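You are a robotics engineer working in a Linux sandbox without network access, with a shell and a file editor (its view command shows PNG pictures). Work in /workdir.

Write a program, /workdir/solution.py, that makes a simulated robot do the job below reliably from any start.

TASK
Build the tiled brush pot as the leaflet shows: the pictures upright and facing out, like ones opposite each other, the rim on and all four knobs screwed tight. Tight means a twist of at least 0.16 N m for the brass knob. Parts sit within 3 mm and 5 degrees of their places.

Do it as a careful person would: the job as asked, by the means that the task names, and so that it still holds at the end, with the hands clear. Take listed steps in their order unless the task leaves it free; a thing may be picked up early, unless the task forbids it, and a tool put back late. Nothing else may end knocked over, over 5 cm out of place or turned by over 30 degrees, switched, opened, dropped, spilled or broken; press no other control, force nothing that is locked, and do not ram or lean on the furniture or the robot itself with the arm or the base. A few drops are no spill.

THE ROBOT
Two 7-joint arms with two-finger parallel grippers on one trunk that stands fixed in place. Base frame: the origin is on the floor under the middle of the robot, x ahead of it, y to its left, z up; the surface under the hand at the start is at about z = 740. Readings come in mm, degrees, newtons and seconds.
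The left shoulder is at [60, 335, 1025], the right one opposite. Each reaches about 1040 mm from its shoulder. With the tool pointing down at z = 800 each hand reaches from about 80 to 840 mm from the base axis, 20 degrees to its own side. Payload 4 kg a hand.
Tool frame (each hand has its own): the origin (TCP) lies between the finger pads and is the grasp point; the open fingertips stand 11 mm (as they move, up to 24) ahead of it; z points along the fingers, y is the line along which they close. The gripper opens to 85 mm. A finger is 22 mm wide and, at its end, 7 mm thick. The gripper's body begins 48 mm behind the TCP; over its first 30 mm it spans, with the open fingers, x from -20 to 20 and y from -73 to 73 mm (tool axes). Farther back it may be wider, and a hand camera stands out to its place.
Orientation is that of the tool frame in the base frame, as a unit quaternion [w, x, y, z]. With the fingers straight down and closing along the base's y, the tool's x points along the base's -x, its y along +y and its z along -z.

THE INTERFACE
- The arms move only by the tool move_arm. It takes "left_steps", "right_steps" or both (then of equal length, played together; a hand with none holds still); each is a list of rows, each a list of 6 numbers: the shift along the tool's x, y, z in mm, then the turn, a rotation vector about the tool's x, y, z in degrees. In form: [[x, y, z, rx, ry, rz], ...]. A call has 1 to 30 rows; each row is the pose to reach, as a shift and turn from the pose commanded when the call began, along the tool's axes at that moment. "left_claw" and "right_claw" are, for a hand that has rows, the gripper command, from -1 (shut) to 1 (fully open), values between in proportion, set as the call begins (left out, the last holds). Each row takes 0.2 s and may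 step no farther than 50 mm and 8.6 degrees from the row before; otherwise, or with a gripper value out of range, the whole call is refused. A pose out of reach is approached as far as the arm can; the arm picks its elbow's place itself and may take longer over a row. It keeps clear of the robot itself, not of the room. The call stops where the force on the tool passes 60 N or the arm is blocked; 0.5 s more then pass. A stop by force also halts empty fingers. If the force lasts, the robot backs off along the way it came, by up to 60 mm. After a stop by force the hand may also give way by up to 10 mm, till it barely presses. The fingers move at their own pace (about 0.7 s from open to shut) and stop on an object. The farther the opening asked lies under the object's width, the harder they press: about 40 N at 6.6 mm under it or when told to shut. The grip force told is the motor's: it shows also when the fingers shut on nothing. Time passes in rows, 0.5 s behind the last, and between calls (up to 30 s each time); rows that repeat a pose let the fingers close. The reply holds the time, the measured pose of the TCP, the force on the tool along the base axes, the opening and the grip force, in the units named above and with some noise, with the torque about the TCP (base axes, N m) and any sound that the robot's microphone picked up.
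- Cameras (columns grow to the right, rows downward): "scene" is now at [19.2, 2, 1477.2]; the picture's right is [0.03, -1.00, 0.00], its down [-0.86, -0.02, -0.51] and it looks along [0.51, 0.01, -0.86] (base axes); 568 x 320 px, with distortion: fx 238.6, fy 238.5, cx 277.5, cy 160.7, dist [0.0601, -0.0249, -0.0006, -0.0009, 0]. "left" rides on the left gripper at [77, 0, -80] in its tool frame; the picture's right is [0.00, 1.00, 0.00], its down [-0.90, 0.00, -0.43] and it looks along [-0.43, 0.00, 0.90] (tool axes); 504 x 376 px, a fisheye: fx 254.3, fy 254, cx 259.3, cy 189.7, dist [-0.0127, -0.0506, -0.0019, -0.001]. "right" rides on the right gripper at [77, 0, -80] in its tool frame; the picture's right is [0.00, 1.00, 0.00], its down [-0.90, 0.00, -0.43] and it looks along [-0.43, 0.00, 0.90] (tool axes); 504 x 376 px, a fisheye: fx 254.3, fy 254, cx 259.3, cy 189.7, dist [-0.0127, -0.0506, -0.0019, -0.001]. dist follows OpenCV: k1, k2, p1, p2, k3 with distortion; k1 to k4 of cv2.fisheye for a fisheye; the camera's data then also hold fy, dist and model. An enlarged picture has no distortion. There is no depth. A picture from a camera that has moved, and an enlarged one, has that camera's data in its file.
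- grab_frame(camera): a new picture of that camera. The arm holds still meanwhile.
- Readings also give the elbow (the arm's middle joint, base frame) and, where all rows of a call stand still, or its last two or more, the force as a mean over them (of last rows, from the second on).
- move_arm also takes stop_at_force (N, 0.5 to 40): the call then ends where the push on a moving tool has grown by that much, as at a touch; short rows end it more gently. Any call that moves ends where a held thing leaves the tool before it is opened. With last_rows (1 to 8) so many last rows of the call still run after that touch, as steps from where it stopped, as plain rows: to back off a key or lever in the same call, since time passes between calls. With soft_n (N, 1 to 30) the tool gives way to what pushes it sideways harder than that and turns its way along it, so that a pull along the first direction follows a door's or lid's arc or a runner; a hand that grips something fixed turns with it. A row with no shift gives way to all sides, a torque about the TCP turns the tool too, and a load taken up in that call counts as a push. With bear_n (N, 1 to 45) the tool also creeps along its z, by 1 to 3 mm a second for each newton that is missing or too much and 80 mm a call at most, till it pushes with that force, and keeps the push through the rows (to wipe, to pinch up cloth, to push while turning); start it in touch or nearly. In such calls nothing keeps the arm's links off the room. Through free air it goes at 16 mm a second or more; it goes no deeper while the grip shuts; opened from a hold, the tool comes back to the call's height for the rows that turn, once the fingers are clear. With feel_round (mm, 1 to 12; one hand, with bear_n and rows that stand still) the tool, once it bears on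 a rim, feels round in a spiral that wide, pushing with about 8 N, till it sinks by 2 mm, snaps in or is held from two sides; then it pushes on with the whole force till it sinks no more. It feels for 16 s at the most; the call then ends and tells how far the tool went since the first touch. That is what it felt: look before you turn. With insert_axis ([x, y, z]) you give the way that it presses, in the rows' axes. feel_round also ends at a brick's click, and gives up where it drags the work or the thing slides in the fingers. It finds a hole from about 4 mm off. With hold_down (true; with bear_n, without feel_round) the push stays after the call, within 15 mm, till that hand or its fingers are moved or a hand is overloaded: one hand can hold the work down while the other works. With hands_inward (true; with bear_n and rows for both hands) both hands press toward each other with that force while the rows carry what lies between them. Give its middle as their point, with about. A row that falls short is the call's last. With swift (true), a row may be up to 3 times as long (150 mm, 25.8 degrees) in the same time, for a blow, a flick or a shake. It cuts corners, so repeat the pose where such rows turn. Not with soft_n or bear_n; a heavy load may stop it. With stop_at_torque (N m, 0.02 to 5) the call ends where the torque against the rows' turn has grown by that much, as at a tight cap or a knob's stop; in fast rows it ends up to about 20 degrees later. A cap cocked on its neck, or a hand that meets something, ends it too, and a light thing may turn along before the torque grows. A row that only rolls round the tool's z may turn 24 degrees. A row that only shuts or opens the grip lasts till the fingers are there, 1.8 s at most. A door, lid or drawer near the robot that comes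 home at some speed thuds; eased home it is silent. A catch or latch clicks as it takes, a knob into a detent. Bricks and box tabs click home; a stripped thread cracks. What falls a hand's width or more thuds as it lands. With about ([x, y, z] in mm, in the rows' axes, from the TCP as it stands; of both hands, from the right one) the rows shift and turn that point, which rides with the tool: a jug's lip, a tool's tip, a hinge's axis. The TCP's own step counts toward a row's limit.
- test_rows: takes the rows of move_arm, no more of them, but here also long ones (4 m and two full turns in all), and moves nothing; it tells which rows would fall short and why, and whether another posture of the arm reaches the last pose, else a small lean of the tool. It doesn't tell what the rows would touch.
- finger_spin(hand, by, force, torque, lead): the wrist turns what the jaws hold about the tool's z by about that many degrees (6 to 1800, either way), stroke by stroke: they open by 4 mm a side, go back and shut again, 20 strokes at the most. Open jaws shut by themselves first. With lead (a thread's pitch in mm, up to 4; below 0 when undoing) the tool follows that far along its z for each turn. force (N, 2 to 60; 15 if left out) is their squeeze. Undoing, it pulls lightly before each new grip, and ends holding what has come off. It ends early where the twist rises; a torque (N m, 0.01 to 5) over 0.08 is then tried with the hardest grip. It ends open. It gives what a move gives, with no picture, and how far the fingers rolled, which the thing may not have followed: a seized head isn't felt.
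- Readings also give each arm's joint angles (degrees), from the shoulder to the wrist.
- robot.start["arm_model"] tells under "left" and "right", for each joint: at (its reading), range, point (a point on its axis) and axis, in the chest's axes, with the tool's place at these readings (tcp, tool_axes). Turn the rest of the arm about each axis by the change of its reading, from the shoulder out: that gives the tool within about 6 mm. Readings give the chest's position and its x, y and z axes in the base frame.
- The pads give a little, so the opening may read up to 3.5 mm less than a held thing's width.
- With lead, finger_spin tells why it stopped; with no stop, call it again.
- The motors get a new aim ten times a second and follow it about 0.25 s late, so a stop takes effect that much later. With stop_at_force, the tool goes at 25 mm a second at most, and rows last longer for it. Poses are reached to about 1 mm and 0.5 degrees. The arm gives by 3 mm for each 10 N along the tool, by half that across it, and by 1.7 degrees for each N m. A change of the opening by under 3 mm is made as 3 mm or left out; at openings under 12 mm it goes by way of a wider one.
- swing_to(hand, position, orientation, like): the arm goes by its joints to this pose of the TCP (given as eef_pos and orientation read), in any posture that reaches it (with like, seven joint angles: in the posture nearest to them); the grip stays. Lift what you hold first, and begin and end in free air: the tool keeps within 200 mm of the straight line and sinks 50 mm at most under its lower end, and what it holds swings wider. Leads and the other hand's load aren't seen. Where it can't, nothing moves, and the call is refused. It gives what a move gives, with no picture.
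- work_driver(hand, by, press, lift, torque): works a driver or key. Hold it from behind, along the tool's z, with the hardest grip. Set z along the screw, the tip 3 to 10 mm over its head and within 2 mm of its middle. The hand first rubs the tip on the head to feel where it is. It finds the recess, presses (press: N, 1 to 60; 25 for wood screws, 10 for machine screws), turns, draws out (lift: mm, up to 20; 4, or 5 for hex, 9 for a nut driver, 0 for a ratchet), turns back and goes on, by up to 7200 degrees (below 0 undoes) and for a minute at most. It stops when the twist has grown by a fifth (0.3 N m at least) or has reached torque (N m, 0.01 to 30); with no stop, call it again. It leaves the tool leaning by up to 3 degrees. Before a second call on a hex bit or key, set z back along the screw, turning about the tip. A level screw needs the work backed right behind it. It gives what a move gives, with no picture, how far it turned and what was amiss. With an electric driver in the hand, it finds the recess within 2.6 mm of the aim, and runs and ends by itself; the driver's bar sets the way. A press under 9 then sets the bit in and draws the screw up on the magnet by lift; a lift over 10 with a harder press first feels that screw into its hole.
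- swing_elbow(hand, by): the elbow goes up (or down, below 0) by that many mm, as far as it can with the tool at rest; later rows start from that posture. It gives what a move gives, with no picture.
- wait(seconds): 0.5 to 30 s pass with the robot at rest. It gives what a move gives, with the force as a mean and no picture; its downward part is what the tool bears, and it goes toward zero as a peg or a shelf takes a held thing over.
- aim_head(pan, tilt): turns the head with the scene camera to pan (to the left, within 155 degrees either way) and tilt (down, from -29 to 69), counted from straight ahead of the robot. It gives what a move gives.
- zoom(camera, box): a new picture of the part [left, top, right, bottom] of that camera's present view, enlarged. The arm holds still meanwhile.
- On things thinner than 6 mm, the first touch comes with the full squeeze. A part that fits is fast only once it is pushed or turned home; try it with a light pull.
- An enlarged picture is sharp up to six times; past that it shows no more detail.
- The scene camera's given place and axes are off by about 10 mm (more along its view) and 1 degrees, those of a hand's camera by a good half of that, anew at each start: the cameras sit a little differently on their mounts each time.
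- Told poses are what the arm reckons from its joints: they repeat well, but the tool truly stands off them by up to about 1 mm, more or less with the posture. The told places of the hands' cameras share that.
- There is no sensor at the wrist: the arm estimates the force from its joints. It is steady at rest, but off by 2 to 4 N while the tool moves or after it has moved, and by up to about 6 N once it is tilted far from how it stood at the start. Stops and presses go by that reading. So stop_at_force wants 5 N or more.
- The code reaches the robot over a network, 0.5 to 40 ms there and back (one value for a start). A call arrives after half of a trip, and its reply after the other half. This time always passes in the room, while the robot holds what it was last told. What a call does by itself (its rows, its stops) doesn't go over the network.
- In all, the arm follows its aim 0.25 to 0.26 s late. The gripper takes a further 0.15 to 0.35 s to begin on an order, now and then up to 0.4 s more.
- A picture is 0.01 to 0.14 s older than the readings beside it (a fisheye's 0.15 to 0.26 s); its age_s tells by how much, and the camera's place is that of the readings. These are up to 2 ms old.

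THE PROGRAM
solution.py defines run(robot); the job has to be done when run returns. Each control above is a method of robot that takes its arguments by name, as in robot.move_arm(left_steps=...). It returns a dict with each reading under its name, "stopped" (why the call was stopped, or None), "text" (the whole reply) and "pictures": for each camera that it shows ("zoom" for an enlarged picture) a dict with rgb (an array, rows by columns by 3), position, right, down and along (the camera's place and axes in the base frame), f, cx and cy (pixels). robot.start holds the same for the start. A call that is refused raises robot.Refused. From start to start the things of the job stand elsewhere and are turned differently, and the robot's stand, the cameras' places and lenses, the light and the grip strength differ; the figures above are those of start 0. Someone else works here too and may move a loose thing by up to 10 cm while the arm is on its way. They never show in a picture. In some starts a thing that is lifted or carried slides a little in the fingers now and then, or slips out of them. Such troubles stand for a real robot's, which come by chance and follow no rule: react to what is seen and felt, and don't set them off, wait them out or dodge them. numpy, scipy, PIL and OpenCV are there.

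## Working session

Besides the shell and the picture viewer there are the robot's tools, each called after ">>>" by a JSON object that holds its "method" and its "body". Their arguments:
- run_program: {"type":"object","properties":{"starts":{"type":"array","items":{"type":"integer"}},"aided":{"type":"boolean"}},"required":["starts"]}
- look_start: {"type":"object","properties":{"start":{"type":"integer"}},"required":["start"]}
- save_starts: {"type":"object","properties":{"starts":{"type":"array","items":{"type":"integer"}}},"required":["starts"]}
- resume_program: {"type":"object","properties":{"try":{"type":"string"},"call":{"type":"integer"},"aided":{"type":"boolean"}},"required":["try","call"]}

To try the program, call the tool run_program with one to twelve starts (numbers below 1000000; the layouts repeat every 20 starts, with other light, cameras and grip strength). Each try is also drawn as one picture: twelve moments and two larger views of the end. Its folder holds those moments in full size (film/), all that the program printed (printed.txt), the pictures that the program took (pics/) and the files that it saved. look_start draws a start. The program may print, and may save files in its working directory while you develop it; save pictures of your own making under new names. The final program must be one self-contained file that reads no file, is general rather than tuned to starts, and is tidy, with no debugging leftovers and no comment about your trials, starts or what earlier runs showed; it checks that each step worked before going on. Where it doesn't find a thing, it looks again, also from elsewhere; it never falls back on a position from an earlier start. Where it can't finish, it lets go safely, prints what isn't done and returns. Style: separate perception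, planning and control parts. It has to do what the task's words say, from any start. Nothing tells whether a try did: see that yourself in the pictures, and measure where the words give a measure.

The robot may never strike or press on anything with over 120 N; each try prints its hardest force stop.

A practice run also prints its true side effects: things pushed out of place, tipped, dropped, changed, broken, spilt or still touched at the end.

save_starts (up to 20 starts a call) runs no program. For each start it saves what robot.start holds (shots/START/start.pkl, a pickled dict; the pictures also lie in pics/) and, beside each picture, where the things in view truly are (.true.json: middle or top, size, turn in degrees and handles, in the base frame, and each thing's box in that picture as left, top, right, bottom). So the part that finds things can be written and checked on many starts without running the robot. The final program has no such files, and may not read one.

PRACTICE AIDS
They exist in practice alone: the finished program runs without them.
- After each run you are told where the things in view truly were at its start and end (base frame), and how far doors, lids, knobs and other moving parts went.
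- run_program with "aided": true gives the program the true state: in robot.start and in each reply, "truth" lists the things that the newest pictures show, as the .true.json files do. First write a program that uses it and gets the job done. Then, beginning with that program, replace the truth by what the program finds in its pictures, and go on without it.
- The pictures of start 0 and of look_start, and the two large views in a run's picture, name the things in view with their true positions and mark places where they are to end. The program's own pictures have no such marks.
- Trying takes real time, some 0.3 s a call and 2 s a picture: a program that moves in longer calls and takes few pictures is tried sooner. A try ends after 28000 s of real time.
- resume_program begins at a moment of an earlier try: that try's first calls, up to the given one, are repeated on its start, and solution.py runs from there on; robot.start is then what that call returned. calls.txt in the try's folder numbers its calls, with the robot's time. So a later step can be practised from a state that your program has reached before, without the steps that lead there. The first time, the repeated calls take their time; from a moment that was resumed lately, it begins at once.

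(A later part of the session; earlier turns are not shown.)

```bash
cd /workdir && cat src/job.py src/debug.py
```

```text
# ======================================================================================
# The job, 1: keeping track of the table
# ======================================================================================

KIT = {'post': 4, 'tile': 4, 'rim': 1, 'knob': 4}
SURVEY_BOX = [110, 0, 410, 270]


class Bench:
    """The two arms and what they have seen of the table."""

    def __init__(self, robot):
        link = Link(robot)
        self.arms = {hand: Arm(link, hand) for hand in SIDES}
        self.calibrated = set()
        self.active = None
        self.base = None
        self.mounted = {}  # by kind and place; posed in the frame of the pot's base
        self.fixtures, self.loose = [], []

    @property
    def pot(self):
        if self.base is None:
            return []
        return [self.base, *(part.at(self.base.pose @ part.pose) for part in self.mounted.values())]

    def surroundings(self, without=None):
        return [part for part in self.fixtures + self.loose if part is not without]

    def things(self, without=None):
        return self.surroundings(without) + self.pot

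    def missing(self, kind):
        """How many parts of a kind are neither in the pot, nor in a hand, nor seen on the table."""
        known = [*self.mounted.values(), *self.loose, *(arm.load for arm in self.arms.values() if arm.load)]
        return KIT[kind] - sum(part.kind == kind for part in known)

    def go(self, arm, goal, still=2):
        """Move one arm through free air, with the other one out of the way."""
        for other in self.arms.values():
            if other is not arm or other.is_contorted:
                self.park(other)
        self.active = arm.hand
        arm.travel(goal, Solids(self.things()), still)

    def park(self, arm):
        goal = rest_pose(arm.hand)
        if arm.is_contorted:
            arm.glide(within_reach(arm.hand, at_height(arm.pose, CRUISE_Z + 60 * bool(arm.load))))
            arm.swing(at_height(goal, arm.pose[2, 3]))
        if arm.miss(goal)[0] > 10:
            arm.travel(goal, Solids(self.things()), still=0)

    def take_stock(self):
        """Look over the whole table and find everything anew."""
        views = {hand: self.survey(self.arms[hand], survey_poses(hand))
                 for hand in sorted(SIDES, key=lambda hand: hand != self.active)}
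        every_view = sum(views.values(), [])
        self.find_layout(every_view)
        for hand in reversed(views):
            if hand not in self.calibrated:
                self.calibrate(self.arms[hand], views[hand])
        for part in self.surroundings():
            if part.kind != 'leaflet':
                part.pose = match([part], every_view, ON_TABLE).motion @ part.pose
        for holder, kind in (('rack', 'tile'), ('stand', 'post')):
            for fixture in self.fixtures:
                if fixture.kind == holder and self.missing(kind):
                    self.inspect(fixture, kind)
        for knob in TableMap(every_view, self.things()).without(self.things()).take_knobs(self.missing('knob')):
            self.loose.append(knob.at(match([knob], every_view, ON_TABLE).motion @ knob.pose))

    def survey(self, arm, tools):
        views = []
        for tool in tools:
            self.go(arm, tool)
            views.append(arm.snap(SURVEY_BOX, arm.occluders()))
        return views

    def find_layout(self, views):
        """The pot and the other large things."""
        self.find_pot(views)
        table = TableMap(views).without([self.base])
        self.fixtures, self.loose = list(filter(None, [table.take('stand'), table.take('rack')])), []
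        if self.missing('rim'):
            self.loose += filter(None, [table.take('rim')])
        self.fixtures += filter(None, [table.take_leaflet()])

    def find_pot(self, views):
        if self.mounted and self.follow_pot(views):
            return
        base = TableMap(views).take('base')
        if base is None:
            raise Mishap('the base of the pot is not to be seen')
        quarters = round((yaw_of(self.base.pose) - yaw_of(base.pose)) / 90) if self.base else 0
        self.base = base.at(base.pose @ upright(0, 0, 0, 90 * quarters))
        if self.calibrated:
            self.follow_pot(views)

    def follow_pot(self, views):
        """Bring the pot's place up to date; tells whether the views show it near where it was."""
        whole = match(self.pot, views, ON_TABLE, self.surroundings())
        if whole.found:
            self.base.pose = whole.motion @ self.base.pose
            alone = match([self.base], views, UNMOVED, self.things()[:-len(self.pot)] + self.pot[1:])
            if alone.found:
                self.base.pose = alone.motion @ self.base.pose
        return whole.found

    def calibrate(self, arm, earlier_views):
        """Learn how the hand's camera sits on its mount, by viewing the base from all round."""
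        views, poses = [], []
        for tool in circling_poses(arm.hand, self.base):
            self.go(arm, tool)
            view = arm.look_at([self.base], 12)
            seen = match([self.base], [view], ANY_WAY, self.surroundings())
            if seen.found:
                views.append(view)
                poses.append(seen.motion @ self.base.pose)
        if len(views) < 4:
            raise Mishap('the base of the pot is not where it was')
        error, base_pose, misfit = camera_error(views, poses)
        if misfit > 1.5:
            raise Mishap('the views of the base do not agree')
        arm.lens.error, self.base.pose = error, base_pose
        self.calibrated.add(arm.hand)
        for view in earlier_views:
            view.camera = view.camera @ error

    def inspect(self, holder, kind):
        """Find out what stands in a holder, looking from its near end and, if need be, from its far end."""
        open_places = [Part(kind, holder.pose @ upright(0, y, HOLDER_TOP)) for y in HOLDER_PLACES]
        row = list(open_places)
        for eye in sorted(transform(holder.pose, [(0, -150, 330), (0, 150, 330)]), key=lambda eye: eye[0]):
            arm, tool = viewpoint(self.arms.values(), eye, np.concatenate([part.corners for part in open_places]))
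            self.go(arm, tool)
            for expected in list(open_places):
                others = [holder, *(part for part in row if part is not expected)]
                part = identify(expected, arm.look_at([expected], 8), others)
                if part:
                    self.loose.append(part)
                    open_places.remove(expected)
                if not self.missing(kind):
                    return


# ======================================================================================
# The job, 2: building the pot
# ======================================================================================

TOUCH = 6.0
SEATED = {'post': 2.2, 'tile': 4.0, 'rim': 2.5, 'knob': 2.2}  # how near its seat a part has to come to rest
NUDGES = [(0, 0, 0), (1.2, 0, 0), (-1.2, 0, 0), (0, 1.2, 1), (0, -1.2, -1)]  # along the tool's x and y, and in yaw
FREE_TURNING = 6 * STROKE  # a knob runs down at least this far before it meets the rim
TIGHT = 0.24  # N m


class Builder:
    def __init__(self, robot):
        self.bench = Bench(robot)
        self.turned = [0.0] * 4
        self.tight = set()

    def steps_left(self):
        """What the leaflet still asks for, in its order: each entry is a kind, a picture and the places open to it."""
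        mounted = self.bench.mounted

        def free(kind, places):
            return [place for place in places if (kind, place) not in mounted]

        fish_sides = {place % 2 for (_, place), part in mounted.items() if part.picture == 'fish'} or {0, 1}
        steps = [('post', None, free('post', range(4))),
                 ('tile', 'fish', free('tile', [place for place in range(4) if place % 2 in fish_sides])),
                 ('tile', 'flower', free('tile', [place for place in range(4) if place % 2 not in fish_sides])),
                 ('rim', None, free('rim', [0])),
                 ('twist', None, [place for place in range(4) if ('knob', place) in mounted and place not in self.tight]),
                 ('knob', None, free('knob', range(4)))]
        return [step for step in steps if step[2]]

    def do_step(self, kind, picture, places):
        bench = self.bench
        if kind == 'twist':
            self.screw(places[0])
            return
        parts = [part for part in bench.loose if (part.kind, part.picture) == (kind, picture)]
        if not parts:
            raise Mishap(f'no {picture or kind} part is to be seen')
        plans = [plan_transfer(parts, place, bench.base, bench.things(), bench.active) for place in places]
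        plans = [plan for plan in plans if plan[1]]
        if not plans:
            raise Mishap(f'no {kind} can be brought to the pot')
        transfer = max(plans, key=lambda plan: plan[0])[1]
        if self.pick(transfer):
            self.mount(bench.arms[transfer.hand], transfer.place, transfer.seat)

    def pick(self, transfer):
        """Take a part; tells False if a close look shows it so different that the plan must be made anew."""
        bench, arm, part = self.bench, self.bench.arms[transfer.hand], transfer.part
        handling = HANDLING[part.kind]
        arm.set_opening(handling.opening)
        bench.go(arm, raised(part.pose @ transfer.grasp, handling.look_from))
        seen = locate(part, arm.look_at([part], 12), bench.things(without=part))
        if seen is None:
            raise Mishap(f'the {part.kind} is not where it was')
        turned, part.pose = abs(yaw_of(inverse(part.pose) @ seen)) > 20, seen
        goal = part.pose @ transfer.grasp
        if turned or np.isinf(strain(arm.hand, goal)):
            return False
        arm.glide(raised(goal, handling.look_from - 15))
        if arm.feel_to(goal, 8.0, 5.0) and arm.miss(goal)[0] > 3:
            arm.glide(raised(goal, handling.look_from))
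            raise Mishap(f'the fingers met something on the way to the {part.kind}')
        arm.set_opening(0)
        if abs(arm.opening - handling.width) > 2:
            arm.set_opening(handling.opening)
            arm.glide(raised(goal, handling.look_from))
            raise Mishap(f'the fingers did not shut on the {part.kind}')
        bench.loose.remove(part)
        arm.load = part.at(centred_in_fingers(inverse(arm.pose) @ part.pose, transfer.grasp))
        arm.glide(raised(arm.pose, handling.lift), step=12.0)
        return True

    def sight(self, arm, seat):
        """Go near the seat and look at the pot and at the held part."""
        bench, handling = self.bench, HANDLING[arm.load.kind]
        for _ in range(2):
            hover = raised(bench.base.pose @ seat @ inverse(arm.load.pose), handling.hover)
            bench.go(arm, sighting_pose(arm, hover, bench.base))
            if bench.follow_pot([arm.look_at(bench.pot, 10)]):
                arm.check_load()
                return
            bench.find_pot(bench.survey(arm, glancing_poses(arm.pose, arm.hand)))
        raise Mishap('the pot is not to be made out')

    def mount(self, arm, place, seat):
        """Put the held part in its seat, let go and see that it is there."""
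        bench, part = self.bench, arm.load
        handling = HANDLING[part.kind]
        for nudges in (NUDGES[:1], NUDGES):
            self.sight(arm, seat)
            hover = raised(bench.base.pose @ seat @ inverse(arm.load.pose), handling.hover)
            arm.glide(hover)
            if self.lower(arm, bench.base.pose @ seat, nudges):
                break
            arm.glide(hover, step=12.0)
        else:
            raise Mishap(f'the {part.kind} does not go into its seat')
        arm.release(handling.opening)
        bench.mounted[part.kind, place] = part.at(seat)
        if part.kind != 'knob':
            arm.glide(raised(arm.pose, handling.look_from), still=2)
            placed = bench.pot[-1]
            seen = match([placed], [arm.look_at([placed], 10)], IN_HOLDER, bench.things()[:-1])
            if not seen.found:
                raise Mishap(f'the {part.kind} is not to be seen in its seat')

    @staticmethod
    def lower(arm, seat, nudges):
        """Lower the held part into a seat, trying a little aside where it catches; tells whether it got home."""
        kind = arm.load.kind
        height = HANDLING[kind].entry + 3
        for x, y, yaw in nudges:
            aside = turn([0, 0, tool_yaw(arm.pose)]) @ (-x, y, 0)
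            goal = shifted(seat, aside) @ upright(0, 0, 0, yaw * (kind != 'knob')) @ inverse(arm.load.pose)
            arm.home_in(raised(goal, height), arm.load.pose[:3, 3])
            for level, step in ((height - 10, 2.0), (10, 5.0), (-5, 2.0)):
                if -5 <= level < arm.pose[2, 3] - goal[2, 3] - 1 and arm.feel_to(raised(goal, level), TOUCH, step):
                    break
            if arm.carried()[0].pose[2, 3] - seat[2, 3] > SEATED[kind]:
                arm.check_load()
            gap = arm.carried()[0].pose[2, 3] - seat[2, 3]
            if gap < SEATED[kind]:
                return True
            height = gap + 4
            arm.glide(raised(arm.pose, 5))
        return False

    def look_at_knob(self, arm, place):
        """The knob on a rod as it stands now, or None."""
        bench = self.bench
        if not bench.follow_pot([arm.look_at(bench.pot, 10)]):
            raise Mishap('the pot is not where it was')
        knob = bench.mounted['knob', place]
        knob = knob.at(bench.base.pose @ knob.pose)
        seen = locate(knob, arm.look_at([knob], 10), ())
        return None if seen is None else knob.at(knob.pose @ upright(0, 0, 0, yaw_of(inverse(knob.pose) @ seen)))

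    def screw(self, place):
        """Run a knob down its rod and tighten it."""
        bench, handling = self.bench, HANDLING['knob']
        knob = bench.mounted['knob', place]
        arm, (start, _) = plan_screwing(bench.arms.values(), knob.at(bench.base.pose @ knob.pose), bench.active)
        arm.set_opening(handling.opening)
        bench.go(arm, raised(start, handling.look_from))
        placed = self.look_at_knob(arm, place)
        if placed is None:
            del bench.mounted['knob', place]
            raise Mishap('the knob is not on its rod')
        start, end = screwing_poses(arm.hand, placed)
        arm.glide(raised(start, 15))
        arm.home_in(start, np.zeros(3))
        self.run_down(arm, place, start, end)
        for _ in range(6):
            if arm.spin(120, TIGHT):
                break
        else:
            raise Mishap('the knob does not come tight')
        arm.set_opening(handling.opening)
        arm.glide(raised(arm.pose, handling.look_from), still=2)
        knob.pose = at_height(knob.pose, RIM_SEAT + RIM_HEIGHT)
        self.look_at_knob(arm, place)
        self.tight.add(place)

    def run_down(self, arm, place, start, end):
        """Long strokes of the wrist, for as long as the knob is sure to turn freely."""
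        before = self.turned[place]
        while self.turned[place] < FREE_TURNING - 60:
            arm.set_opening(0)
            goal, left = raised(end, (before - self.turned[place] - STROKE) / 360), STROKE
            while left > 20:
                yaw = arm.yaw
                arm.roll(goal, -left, stop_at_torque=0.3)
                left -= yaw - arm.yaw
                self.turned[place] += yaw - arm.yaw
                if yaw - arm.yaw < 15:
                    return
            arm.set_opening(HANDLING['knob'].opening - 6)
            if self.turned[place] < FREE_TURNING - 60:
                arm.roll(raised(start, (before - self.turned[place]) / 360), STROKE - left)
            else:
                arm.roll(arm.pose @ upright(0, 0, 0, -180), 180)


def run(robot):
    builder = Builder(robot)
    for _ in range(3):
        try:
            builder.bench.take_stock()
            while builder.steps_left():
                builder.do_step(*builder.steps_left()[0])
            break
        except Mishap as mishap:
            print(f'Looking again: {mishap}.')
            if any(arm.load for arm in builder.bench.arms.values()):
                return
    for arm in builder.bench.arms.values():
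        builder.bench.park(arm)


# ---- development only ----
import pickle, time, traceback, sys
np.set_printoptions(precision=1, suppress=True, linewidth=200)
LOG = open('log.txt', 'w'); STATE = dict(t=0, truth=[], views=[], fits=[], link=None, n=0)
KIND = {'pot base': 'base', 'grooved post': 'post', 'tall fish tile': 'tile', 'tall flower tile': 'tile', 'square rim': 'rim', 'brass knob': 'knob', 'peg stand': 'stand', 'tile rack': 'rack'}
def log(*a): print(f"[{STATE['n']}|{STATE['t']:.0f}]", *a, file=LOG, flush=True)
_print = print
def print(*a, **k):
    if 'file' not in k: log('PRINT', *a); a = (f"[{STATE['n']}|{STATE['t']:.0f}]",) + a
    _print(*a, **k)
def near(r, p):
    ts = [t for t in r.get('truth') or [] if KIND.get(t['name']) in ('post', 'tile', 'rim', 'knob') and np.linalg.norm(t['centre'][:2] - p[:2]) < (55 if 'rim' in t['name'] else 14) and abs(t['centre'][2] - p[2]) < 70]
    t = min(ts, key=lambda t: np.linalg.norm(t['centre'] - p)) if ts else None
    base = [b['yaw'] for b in r.get('truth') or [] if b['name'] == 'pot base']
    return f"| {KIND[t['name']]} {t['centre'] - p} z{t['foot_top_z'][0]:.0f} y{t['yaw']:.0f} t{t['tilt']} base{base}" if t else ''
_call = Link.call
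def call(self, name, **k):
    r = _call(self, name, **k); STATE['n'] += 1
    STATE['t'] = self.readings['t']
    if r.get('truth'): STATE['truth'] = r['truth']
    extra = [l[:170] for l in r['text'].split('\n') if not l.startswith(('t:', 'left_', 'right_', 'chest', 'head ', 'left joints', 'right joints', 'truth')) and 'times; it has' not in l and 'changed by as much' not in l]
    hand = k.get('hand') or ('left' if 'left_steps' in k else 'right' if 'right_steps' in k else None)
    if hand:
        g = lambda n: np.array(r[f'{hand}_{n}'])
        log('     ', name[:6], hand[0], len(k.get(hand + '_steps', [])), {a: b for a, b in k.items() if 'steps' not in a and a not in ('hand', 'like', 'position', 'orientation')}, g('eef_pos'), 'F', g('force'), 'w', g('grip_width'), 'j', g('joint angles').astype(int), 'Mz', g('moment')[2], 'STOP' if r['stopped'] else '', near(r, g('eef_pos')))
    if extra: log('   !', name, extra)
    return r
Link.call = call
_snap = Arm.snap
def snap(self, box, occ):
    v = _snap(self, box, occ); v.id = len(STATE['views'])
    STATE['views'].append(dict(png=cv2.imencode('.jpg', v.image.astype(np.uint8), [cv2.IMWRITE_JPEG_QUALITY, 97, cv2.IMWRITE_JPEG_SAMPLING_FACTOR, cv2.IMWRITE_JPEG_SAMPLING_FACTOR_444])[1], camera=v.camera, focal=v.focal, centre=v.centre, tool=self.pose, hand=self.hand, width=self.opening,
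        load=[(p.kind, p.pose) for p in occ[1:]], truth=STATE['truth'], n=STATE['n'], t=STATE['t'], ref=v))
    return v
Arm.snap = snap
_match = match
def match(parts, views, slack, others=(), frame=None, **k):
    m = _match(parts, views, slack, others, frame, **k)
    p = parts[0]; q = p.at(m.motion @ p.pose); note = ''
    ts = [t for t in STATE['truth'] if KIND.get(t['name']) == p.kind]
    if ts and len(views) == 1:
        t = min(ts, key=lambda t: np.linalg.norm(t['centre'] - q.middle)); note = f"vs truth {q.middle - t['centre']} yaw {wrap(yaw_of(q.pose) - t['yaw']):.1f}"
    who = sys._getframe(1).f_code.co_name; who = {'match_near_first': sys._getframe(2).f_code.co_name, '<genexpr>': 'locate'}.get(who, who)
    log(f"  fit#{len(STATE['fits'])} {who} {p.kind}x{len(parts)} v{views[0].id}x{len(views)} s{m.support:.2f} n{m.count} d{q.middle - p.middle} r{turn_vector(m.motion)}", note)
    STATE['fits'].append(dict(who=who, parts=[(a.kind, a.pose.copy()) for a in parts], views=[v.id for v in views], slack=slack, others=[(a.kind, a.pose.copy()) for a in others if a.kind in SHAPES], frame=frame, motion=m.motion, support=m.support))
    return m
def traced(cls, name, show=lambda *a: ''):
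    f = getattr(cls, name); static = isinstance(cls.__dict__[name], staticmethod)
    def g(*a, **k):
        log('>', name, show(*a)); r = f(*a, **k); log('<', name, r if isinstance(r, (bool, np.bool_)) else ''); return r
    setattr(cls, name, staticmethod(g) if static else g)
for n in ('take_stock', 'calibrate', 'inspect'): traced(Bench, n)
traced(Builder, 'do_step', lambda s, *a: a)
traced(Builder, 'pick', lambda s, t: (t.hand, t.part.kind, t.part.pose[:3, 3], t.place, 'tilt', round(tilt_of(t.grasp @ pose(rotation=POINT_DOWN)))))
for n in ('mount', 'screw'): traced(Builder, n)
_lower = Builder.lower
def lower(arm, seat, nudges):
    r = _lower(arm, seat, nudges); log('GAP', arm.load.kind, r, round(arm.carried()[0].pose[2, 3] - seat[2, 3], 1), len(nudges)); return r
Builder.lower = staticmethod(lower)
_home = Arm.home_in
def home_in(self, goal, point):
    _home(self, goal, point); log('   homed', transform(self.pose, point) - transform(goal, point), 'ang', turn_vector(self.pose @ inverse(goal)))
Arm.home_in = home_in
_run = run
def run(robot):
    STATE['truth'] = robot.start.get('truth') or []
    try: _run(robot)
    except Exception: log(traceback.format_exc()); _print(traceback.format_exc()[-900:])
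    for v in STATE['views']: v['camera'] = v.pop('ref').camera
    pickle.dump(dict(views=STATE['views'], fits=STATE['fits']), open('dbg.pkl', 'wb'))
    _print('end t', STATE['t'], 'calls', STATE['n'], 'pictures', len(STATE['views']), 'cpu', round(time.process_time()))
```

```bash
cd /workdir && cat src/strays.py t18.py t15.py t16.py dev.py sv.py
```

```text
# ======================================================================================
# Perception, 3: finding parts that have fallen, however they lie
# ======================================================================================

ANY_POSE = (3.0, 3.0, 3.0, 3.0, 3.0, 3.0)
NEARLY = (1.0, 1.0, 1.0, 1.0, 1.0, 1.0)
SIZES = {'post': (24.0, 24.0, POST_HEIGHT), 'tile': (74.5, 7.0, TILE_HEIGHT - 0.5), 'rim': (120.0, 120.0, RIM_HEIGHT)}
DIRECTIONS = 12


class Sketch:
    """The straight lines in a view, and how near each pixel is to one of each direction."""

    def __init__(self, view):
        self.view = view
        tones = np.log(cv2.GaussianBlur(view.image, (0, 0), 0.8) + 15)
        layers = (100 * tones.mean(2) - 280, 120 * (tones[..., 0] - tones[..., 2]) + 100)
        found = [cv2.createLineSegmentDetector().detect(np.clip(layer, 0, 255).astype(np.uint8))[0] for layer in layers]
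        lines = np.concatenate([np.zeros((0, 2, 2))] + [np.reshape(some, (-1, 2, 2)) for some in found if some is not None])
        spans = lines[:, 1] - lines[:, 0]
        self.nearness = np.zeros((DIRECTIONS, *view.image.shape[:2]), np.float32)
        for direction in range(DIRECTIONS):
            canvas = np.ones(view.image.shape[:2], np.uint8)
            alike = np.abs(wrap(self.direction(spans) - direction, DIRECTIONS)) < 1
            cv2.polylines(canvas, list(np.rint(lines[alike]).astype(np.int32)), False, 0)
            self.nearness[direction] = np.exp(-0.5 * (cv2.distanceTransform(canvas, cv2.DIST_L2, 3) / 2.5) ** 2)
        long = lines[np.linalg.norm(spans, axis=1) > 25]
        self.rays = np.dstack([(long - view.centre) / view.focal, np.ones((len(long), 2))]) @ view.camera[:3, :3].T

    @staticmethod
    def direction(spans):
        return np.arctan2(spans[..., 1], spans[..., 0]) * DIRECTIONS / np.pi

    def evidence(self, points, tangents):
        """For an edge through each point: above zero if a line is there, below if none is, zero outside the picture."""
        pixels, inside = self.view.project(points)
        directions = np.rint(self.direction(self.view.project(points + tangents)[0] - pixels)).astype(int) % DIRECTIONS
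        columns, rows = np.moveaxis(np.rint(pixels * inside[..., None]).astype(int), -1, 0)
        return (self.nearness[directions, rows, columns] - 0.3) * inside

    def crossings(self, other):
        """Both ends of every line in space that a line here and a line in the other view could show."""
        planes = np.cross(other.rays[:, 0], other.rays[:, 1])
        depths = (planes @ (other.view.eye - self.view.eye))[:, None] / (np.einsum('aek,bk->abe', self.rays, planes) + 1e-9)
        ends = self.view.eye + depths[..., None] * self.rays[:, None]
        sights = unit(ends.mean(2) - other.view.eye)
        spread = np.einsum('bk,bk->b', *unit(other.rays).swapaxes(0, 1))
        between = np.all(np.einsum('abk,bek->abe', sights, unit(other.rays)) > spread[:, None], axis=2)
        length = np.linalg.norm(ends[:, :, 1] - ends[:, :, 0], axis=2)
        heights = ends[..., 2] - TABLE_Z
        fits = between & (length > 30) & (length < 130) & np.all((heights > -4) & (heights < 230), axis=2)
        return np.nonzero(fits)[0], ends[fits]


def unexplained_edges(sketches, known):
    """Both ends of the straight edges in space that several views show and that belong to nothing known."""
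    solids, edges = Solids(known), []
    for sketch in sketches:
        lines, ends = map(np.concatenate, zip(*(sketch.crossings(other) for other in sketches if other is not sketch)))
        spans = ends[:, 1:] - ends[:, :1]
        points = ends[:, :1] + np.linspace(0.1, 0.9, 6)[:, None] * spans
        scores = sum(other.evidence(points, unit(spans)).mean(1) for other in sketches)
        for line in np.unique(lines):
            best = np.argmax(np.where(lines == line, scores, -np.inf))
            middle = ends[best].mean(0)
            if scores[best] > 1.2 and middle[2] > TABLE_Z + 1.5 and max(solids.clearance(point[None]) for point in points[best]) > 3:
                edges.append((scores[best], ends[best]))
    return [ends for _, ends in sorted(edges, key=lambda edge: -edge[0])[:120]]


def boxes_on(edge, size):
    """Poses of a box that has a corner at an end of the edge and one of its own long edges along it."""
    poses = []
    for (start, end), axis in itertools.product((edge, edge[::-1]), {size.index(length) for length in size if length > 70}):
        along = unit(end - start)
        across = unit(np.cross(along, (0.31, 0.52, 0.8)))
        frame = np.roll(np.column_stack([along, across, np.cross(along, across)]), axis, axis=1)
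        poses += [pose(start, turn(along * roll) @ frame) @ pose((size[0] / 2, size[1] / 2, 0)) for roll in range(0, 360, 8)]
    return poses


def guess_boxes(kind, views, known):
    """Box-like parts that the views suggest, the likeliest first, each with a plain shape."""
    size = SIZES[kind]
    coarse, fine = (plain_shape(size[0] / 2, size[1] / 2, size[2], spacing) for spacing in (20.0, 4.0))
    sketches = [Sketch(view) for view in views]
    poses = np.reshape([boxes_on(edge, size) for edge in unexplained_edges(sketches, known)], (-1, 4, 4))
    points = np.einsum('nij,pj->npi', poses[:, :3, :3], coarse.points) + poses[:, None, :3, 3]
    lowest = points[..., 2].min(1)
    possible = (lowest > TABLE_Z - 5) & (lowest < TABLE_Z + ROD_TIP)
    poses, points = poses[possible], points[possible]
    tangents = np.einsum('nij,pj->npi', poses[:, :3, :3], coarse.tangents)
    scores = np.zeros(len(poses))
    for sketch in sketches:
        sight = np.einsum('nji,nj->ni', poses[:, :3, :3], sketch.view.eye - poses[:, :3, 3])[:, None] - coarse.points
        facing = (np.einsum('pfk,npk->npf', coarse.faces, sight) > 0).any(2)
        scores += (sketch.evidence(points, tangents) * facing).mean(1)
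    solids, guesses = Solids(known), []
    for i in np.argsort(-scores)[:3000]:
        part = Part(kind, poses[i], fine)
        distances = np.array([np.linalg.norm(part.middle - other.middle) for other in guesses])
        if np.all(distances > 8) and np.sum(distances < 60) < 3 and solids.clearance(points[i]) > -3.5:
            guesses.append(part)
        if len(guesses) == 14:
            break
    fits = sorted((fitted(part, views, ANY_POSE, known) for part in guesses), key=lambda fit: -fit[0])
    return [part for clearness, part in fits if clearness > 0.25]


def brass_in(view):
    """Which pixels look like brass, a purer yellow than any wood."""
    tones = np.log(cv2.GaussianBlur(view.image, (0, 0), 1.0) + 6)
    red, green, blue = np.moveaxis(tones, 2, 0)
    return ((2 * green - red - blue > 0.55) & (red - green > -0.03)).astype(np.uint8)


def guess_knobs(views, known):
    """Knobs, taken to stand upright, where several views show a spot of brass; the likeliest first."""
    masks, rays = [brass_in(view) for view in views], []
    for view, mask in zip(views, masks):
        _, _, sizes, middles = cv2.connectedComponentsWithStats(cv2.morphologyEx(mask, cv2.MORPH_OPEN, np.ones((3, 3))))
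        sights = np.c_[(middles - view.centre) / view.focal, np.ones(len(middles))] @ view.camera[:3, :3].T
        rays += [(view.eye, unit(sight)) for sight in sights[1:][sizes[1:, cv2.CC_STAT_AREA] > 20]]
    spots = []
    for (eye, sight), (other_eye, other_sight) in itertools.combinations(rays, 2):
        if sight @ other_sight < 0.985:
            (depth, _), (miss,), _, _ = np.linalg.lstsq(np.c_[sight, -other_sight], other_eye - eye, rcond=None)
            spot = eye + depth * sight
            if miss < 5 ** 2 and TABLE_Z + 3 < spot[2] < TABLE_Z + ROD_TIP + 20:
                spots.append(spot)
    inner, outer = (np.c_[polygon(radius, 12), np.zeros(12)] for radius in (6, 18))
    solids, knobs = Solids(known), []

    def evidence(spot):
        shown = [(view.sample(spot + np.array([inner, outer]), mask).mean(1), view.shows(spot + inner, known).mean())
                 for view, mask in zip(views, masks)]
        return sum((inside - outside - 0.25) * share for (inside, outside), share in shown)

    for score, spot in sorted(((evidence(spot), spot) for spot in spots if solids.clearance(spot[None]) > 4), key=lambda pair: -pair[0]):
        if score > 0.5 and all(np.linalg.norm(spot - knob.middle) > 16 for knob in knobs):
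            knobs.append(Part('knob', pose(spot - UP * 9.5)))
    return knobs


def fitted(part, views, slack, others):
    """How clearly the views show the part near its pose, and the part as they show it."""
    seen = match([part], views, slack, others)
    return seen.support, part.at(seen.motion @ part.pose)


def best_fit(parts, views, slack, others):
    return max((fitted(part, views, slack, others) for part in parts), key=lambda fit: fit[0])


def turned_about_middle(part, vector):
    middle = pose((0, 0, part.shape.boxes[:, 1, 2].max() / 2))
    return part.at(part.pose @ middle @ pose(rotation=turn(vector)) @ inverse(middle))


def recognise_post(guess, views, others):
    post = Part('post', guess.pose)
    clearness, post = best_fit([turned_about_middle(post, UP * yaw) for yaw in range(0, 360, 90)], views, NEARLY, others)
    ways = [post, turned_about_middle(post, 180 * unit(np.array([1.0, 1.0, 0.0])))]
    return clearness, max(ways, key=lambda way: support([Part('post', way.pose, SHAPES['post ends'])], views, others))


def yellow_stripe(tile, views, others):
    """How much yellower than its middle the top of the tile's -y face looks."""
    x, z = np.meshgrid(np.linspace(-33, 33, 23), (95.5, 84, 70, 55))
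    points = transform(tile.pose, np.dstack([x, np.full(x.shape, -3.6), z]))
    stripes = [0.0]
    for view in views:
        shown = view.shows(points.reshape(-1, 3), others).reshape(x.shape)
        if unit(view.eye - tile.middle) @ tile.pose[:3, 1] < -0.12 and shown.mean(1).min() > 0.2:
            tones = np.log(view.sample(points) + 4)
            yellow = tones[..., :2].min(2) - tones[..., 2]
            stripes.append(np.median(yellow[0][shown[0]]) - np.median(yellow[1:][shown[1:]]))
    return max(stripes)


def recognise_tile(guess, views, others):
    """A tile that hides its picture is taken to have it underneath, with its top towards the robot."""
    clearness, tile = fitted(Part('tile', guess.pose), views, NEARLY, others)
    ways = [turned_about_middle(tile, vector) for vector in np.r_[np.zeros((1, 3)), 180 * np.eye(3)]]
    tile = max(ways, key=lambda way: yellow_stripe(way, views, others))
    if yellow_stripe(tile, views, others) > 0.3:
        tile.picture = picture_on(tile, views, others)
        return clearness, tile
    return clearness, max(ways, key=lambda way: way.pose[2, 1] + way.pose[2, 2] - 0.2 * way.pose[0, 2])


def recognise_rim(guess, views, others):
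    rim = Part('rim', guess.pose)
    return fitted(rim if rim.pose[2, 2] > 0 else turned_about_middle(rim, (180, 0, 0)), views, NEARLY, others)


def recognise_knob(guess, views, others):
    """Tries the knob's axis in every direction, then its flats."""
    nearer = [knob for knob in guess_knobs(views, others) if np.linalg.norm(knob.middle - guess.middle) < 15]
    knob = Part('knob', pose(nearer[0].pose[:3, 3] if nearer else guess.middle - UP * 9.5))
    ways = [turned_about_middle(knob, turn(UP * heading) @ (tilt, 0, 0))
            for tilt, count in ((0, 1), (35, 6), (65, 9), (90, 12), (125, 9), (155, 6), (180, 1))
            for heading in np.arange(count) * 360 / count]
    knob = best_fit(ways, views, (1.5, 1.5, 1.5, 12, 12, 8), others)[1]
    return best_fit([turned_about_middle(knob, UP * yaw) for yaw in (0, -10, 10)], views, (1, 1, 1, 4, 4, 4), others)


def recognise(guess, views, others):
    """The part that close views show near a guess, with its pose and which way round it is; or None."""
    if guess.kind != 'knob':
        guess = fitted(guess, views, ANY_POSE, others)[1]
    clearness, part = {'post': recognise_post, 'tile': recognise_tile, 'rim': recognise_rim,
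                       'knob': recognise_knob}[guess.kind](guess, views, others)
    return part if clearness > 0.25 else None
from t16 import *
out=[]
for s in map(int,sys.argv[1:]):
    D,C,V,known,T=scene(s)
    for kind in ('knob','post','tile','rim'):
        cs=[c for c in C if KIND[c['t']['name']]==kind and c['ids'] and c['t']['centre'][2]>700]
        if not cs: continue
        t0=time.time(); G=guess_knobs(V,known) if kind=='knob' else guess_boxes(kind,V,known)
        ts=[t for t in T if KIND.get(t['name'])==kind]
        print(s,kind,f'{time.time()-t0:.1f}s',[round(min(np.linalg.norm(p.middle-t['centre']) for t in ts)) for p in G],flush=True)
        for c in cs:
            g=[p for p in G if np.linalg.norm(p.middle-c['t']['centre'])<12]
            if not g: print('   not guessed',c['t']); continue
            W=[dview(D,i) for i in c['ids']]; t0=time.time(); g=g[0]
            if kind!='knob': g=fitted(g,W,ANY_POSE,known)[1]
            cl,p=globals()['recognise_'+kind](g,W,known)
            ex=''
            if kind=='post': ex=[round(support([Part('post',q.pose,SHAPES['post ends'])],W,known),2) for q in (p,turned_about_middle(p,180*unit(np.array([1.,1,0]))))]
            if kind=='tile': ex=(p.picture,round(float(yellow_stripe(p,W,known)),2))
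            print('  ',c['ids'][0],c['t']['name'],f"s{cl:.2f}",p.middle-c['t']['centre'],f"tilt {tilt_of(p.pose):.1f}/{c['t']['tilt']} yaw {bearing(p.pose[:3,0]):.0f}/{c['t']['yaw']}",ex,f'{time.time()-t0:.1f}s',flush=True)
            out.append((s,c['ids'],kind,p.pose))
pickle.dump(out,open(f'v/rec{sys.argv[1]}.pkl','wb'))
from dev import *
import re
def closes(s):
    run=f'015_start{s}'; L=open(f'runs/{run}/log.txt').read()
    return dbg(run),[json.loads(m) for m in re.findall(r'TAG close (.*)',L)],[int(x) for x in re.search(r'TAG survey (\d+) (\d+)',L).groups()]
if __name__=='__main__':
    ims=[];lab=[]
    for s in range(6,12):
        D,C,S=closes(s)
        for c in C:
            if c['ids'] and c['t']['centre'][2]>700:
                ims.append(cv2.imdecode(D['views'][c['ids'][1 if len(c['ids'])>1 else 0]]['png'],1)); lab.append(f"{s}:{c['ids'][0]} {c['t']['name'][-9:]} t{c['t']['tilt']}")
    sheet(ims,7,0.5,'v/d.png',lab); print(len(ims))
from t15 import *
def scene(s):
    D,C,S=closes(s); V=[dview(D,i) for i in range(*S)]
    T=list({(t['name'],tuple(t['centre'])):t for i in range(*S) for t in D['views'][i]['truth']}.values())
    strays=[c['t'] for c in C]
    known=truth_parts([t for t in T if not any(t['centre']==u['centre'] for u in strays) and t['tilt']<3])
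    known=[p.at(match([p],V,UNMOVED).motion@p.pose) if p.kind in('base','stand','rack') else p for p in known]
    known+=list(filter(None,[TableMap(V).without(known).take_leaflet()]))
    return D,C,V,known,T
if __name__=='__main__':
  for s in map(int,sys.argv[1:]):
    D,C,V,known,T=scene(s)
    for kind in ('post','tile','rim'):
        ts=[t for t in T if KIND.get(t['name'])==kind and (t['tilt']>2 or any(c['t']['centre']==t['centre'] for c in C))]
        if not ts: continue
        t0=time.time(); G=guess_boxes(kind,V,known)
        print(s,kind,len(ts),f'{time.time()-t0:.1f}s',' '.join(f"{sc:.2f}:{min((np.linalg.norm(p.middle-t['centre']),i) for i,t in enumerate(ts))[0]:.0f}/{min((np.linalg.norm(p.middle-t['centre']),i) for i,t in enumerate(ts))[1]}" for sc,p in G),flush=True)
import pickle,sys,time,json,os
for m in ('geometry','parts','edges','survey','strays','planning'):
    if os.path.exists(f'/workdir/src/{m}.py'): exec(compile(open(f'/workdir/src/{m}.py').read(),m,'exec'))
from dump import sheet
np.set_printoptions(precision=2,suppress=True,linewidth=160)
def mkview(s,err=np.eye(4)):
    p=s['pic']; R=np.c_[p['right'],p['down'],p['along']]; U,_,V=np.linalg.svd(R)
    return View(cv2.imdecode(p['png'],1).astype(np.float32),pose(p['position'],U@V)@err,p['f'],np.array([p['cx'],p['cy']]),[Part('gripper',s['tool'],gripper_shape(s['width']))])
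KIND={'pot base':'base','grooved post':'post','tall fish tile':'tile','tall flower tile':'tile','square rim':'rim','brass knob':'knob','peg stand':'stand','tile rack':'rack'}
def truth_parts(tr): return [Part(KIND[t['name']],upright(*t['centre'][:2],t['foot_top_z'][0],t['yaw'])) for t in tr if t['name'] in KIND]
def overlay(view,parts,others=(),sc=1):
    im=np.ascontiguousarray(cv2.resize(np.clip(view.image,0,255).astype(np.uint8),None,fx=sc,fy=sc,interpolation=cv2.INTER_CUBIC))
    e=read_edges(parts,[view],others,3.0)
    if e is None: return im
    tol=np.hypot(.25,.8*e.grain); o,c=e.nearest(np.zeros(len(tol)),1.5*tol); ok=(abs(o)<1.5*tol)&(c>.2)
    for u,k in zip((view.project(e.points)[0]+.5)*sc-.5,ok): cv2.circle(im,(int(u[0]*16),int(u[1]*16)),18,(0,255,0) if k else (255,0,255),-1,cv2.LINE_AA,4)
    return im
def moved(parts,m): return [p.at(m.motion@p.pose) for p in parts]
def load(s): return pickle.load(open(f'/workdir/runs/009_start{s}/shots.pkl','rb'))
def dbg(run):
    import glob
    return pickle.load(open(glob.glob(f'/workdir/runs/{run}/dbg.pkl')[0],'rb'))
def dview(D,i):
    s=D['views'][i]
    return View(cv2.imdecode(s['png'],1).astype(np.float32),s['camera'],s['focal'],s['centre'],[Part('gripper',s['tool'],gripper_shape(round(s['width'])))]+[Part(*l) for l in s['load']])
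def dfit(D,k):
    f=D['fits'][k]; return [Part(*p) for p in f['parts']],[dview(D,i) for i in f['views']],f['slack'],[Part(*p) for p in f['others']],f['frame']
from dev import *
D=dbg(sys.argv[1]); ims=[]; lab=[]
for a in sys.argv[4:]:
    if a[0]=='f':
        k=int(a[1:]); P,V,_,O,_=dfit(D,k); M=D['fits'][k]['motion']
        ims.append(overlay(V[0],[p.at(M@p.pose) for p in P],O))
    else: ims.append(cv2.imdecode(D['views'][int(a)]['png'],1))
    lab.append(a)
sheet(ims,int(sys.argv[2]),float(sys.argv[3]),'v/d.png',lab)
```

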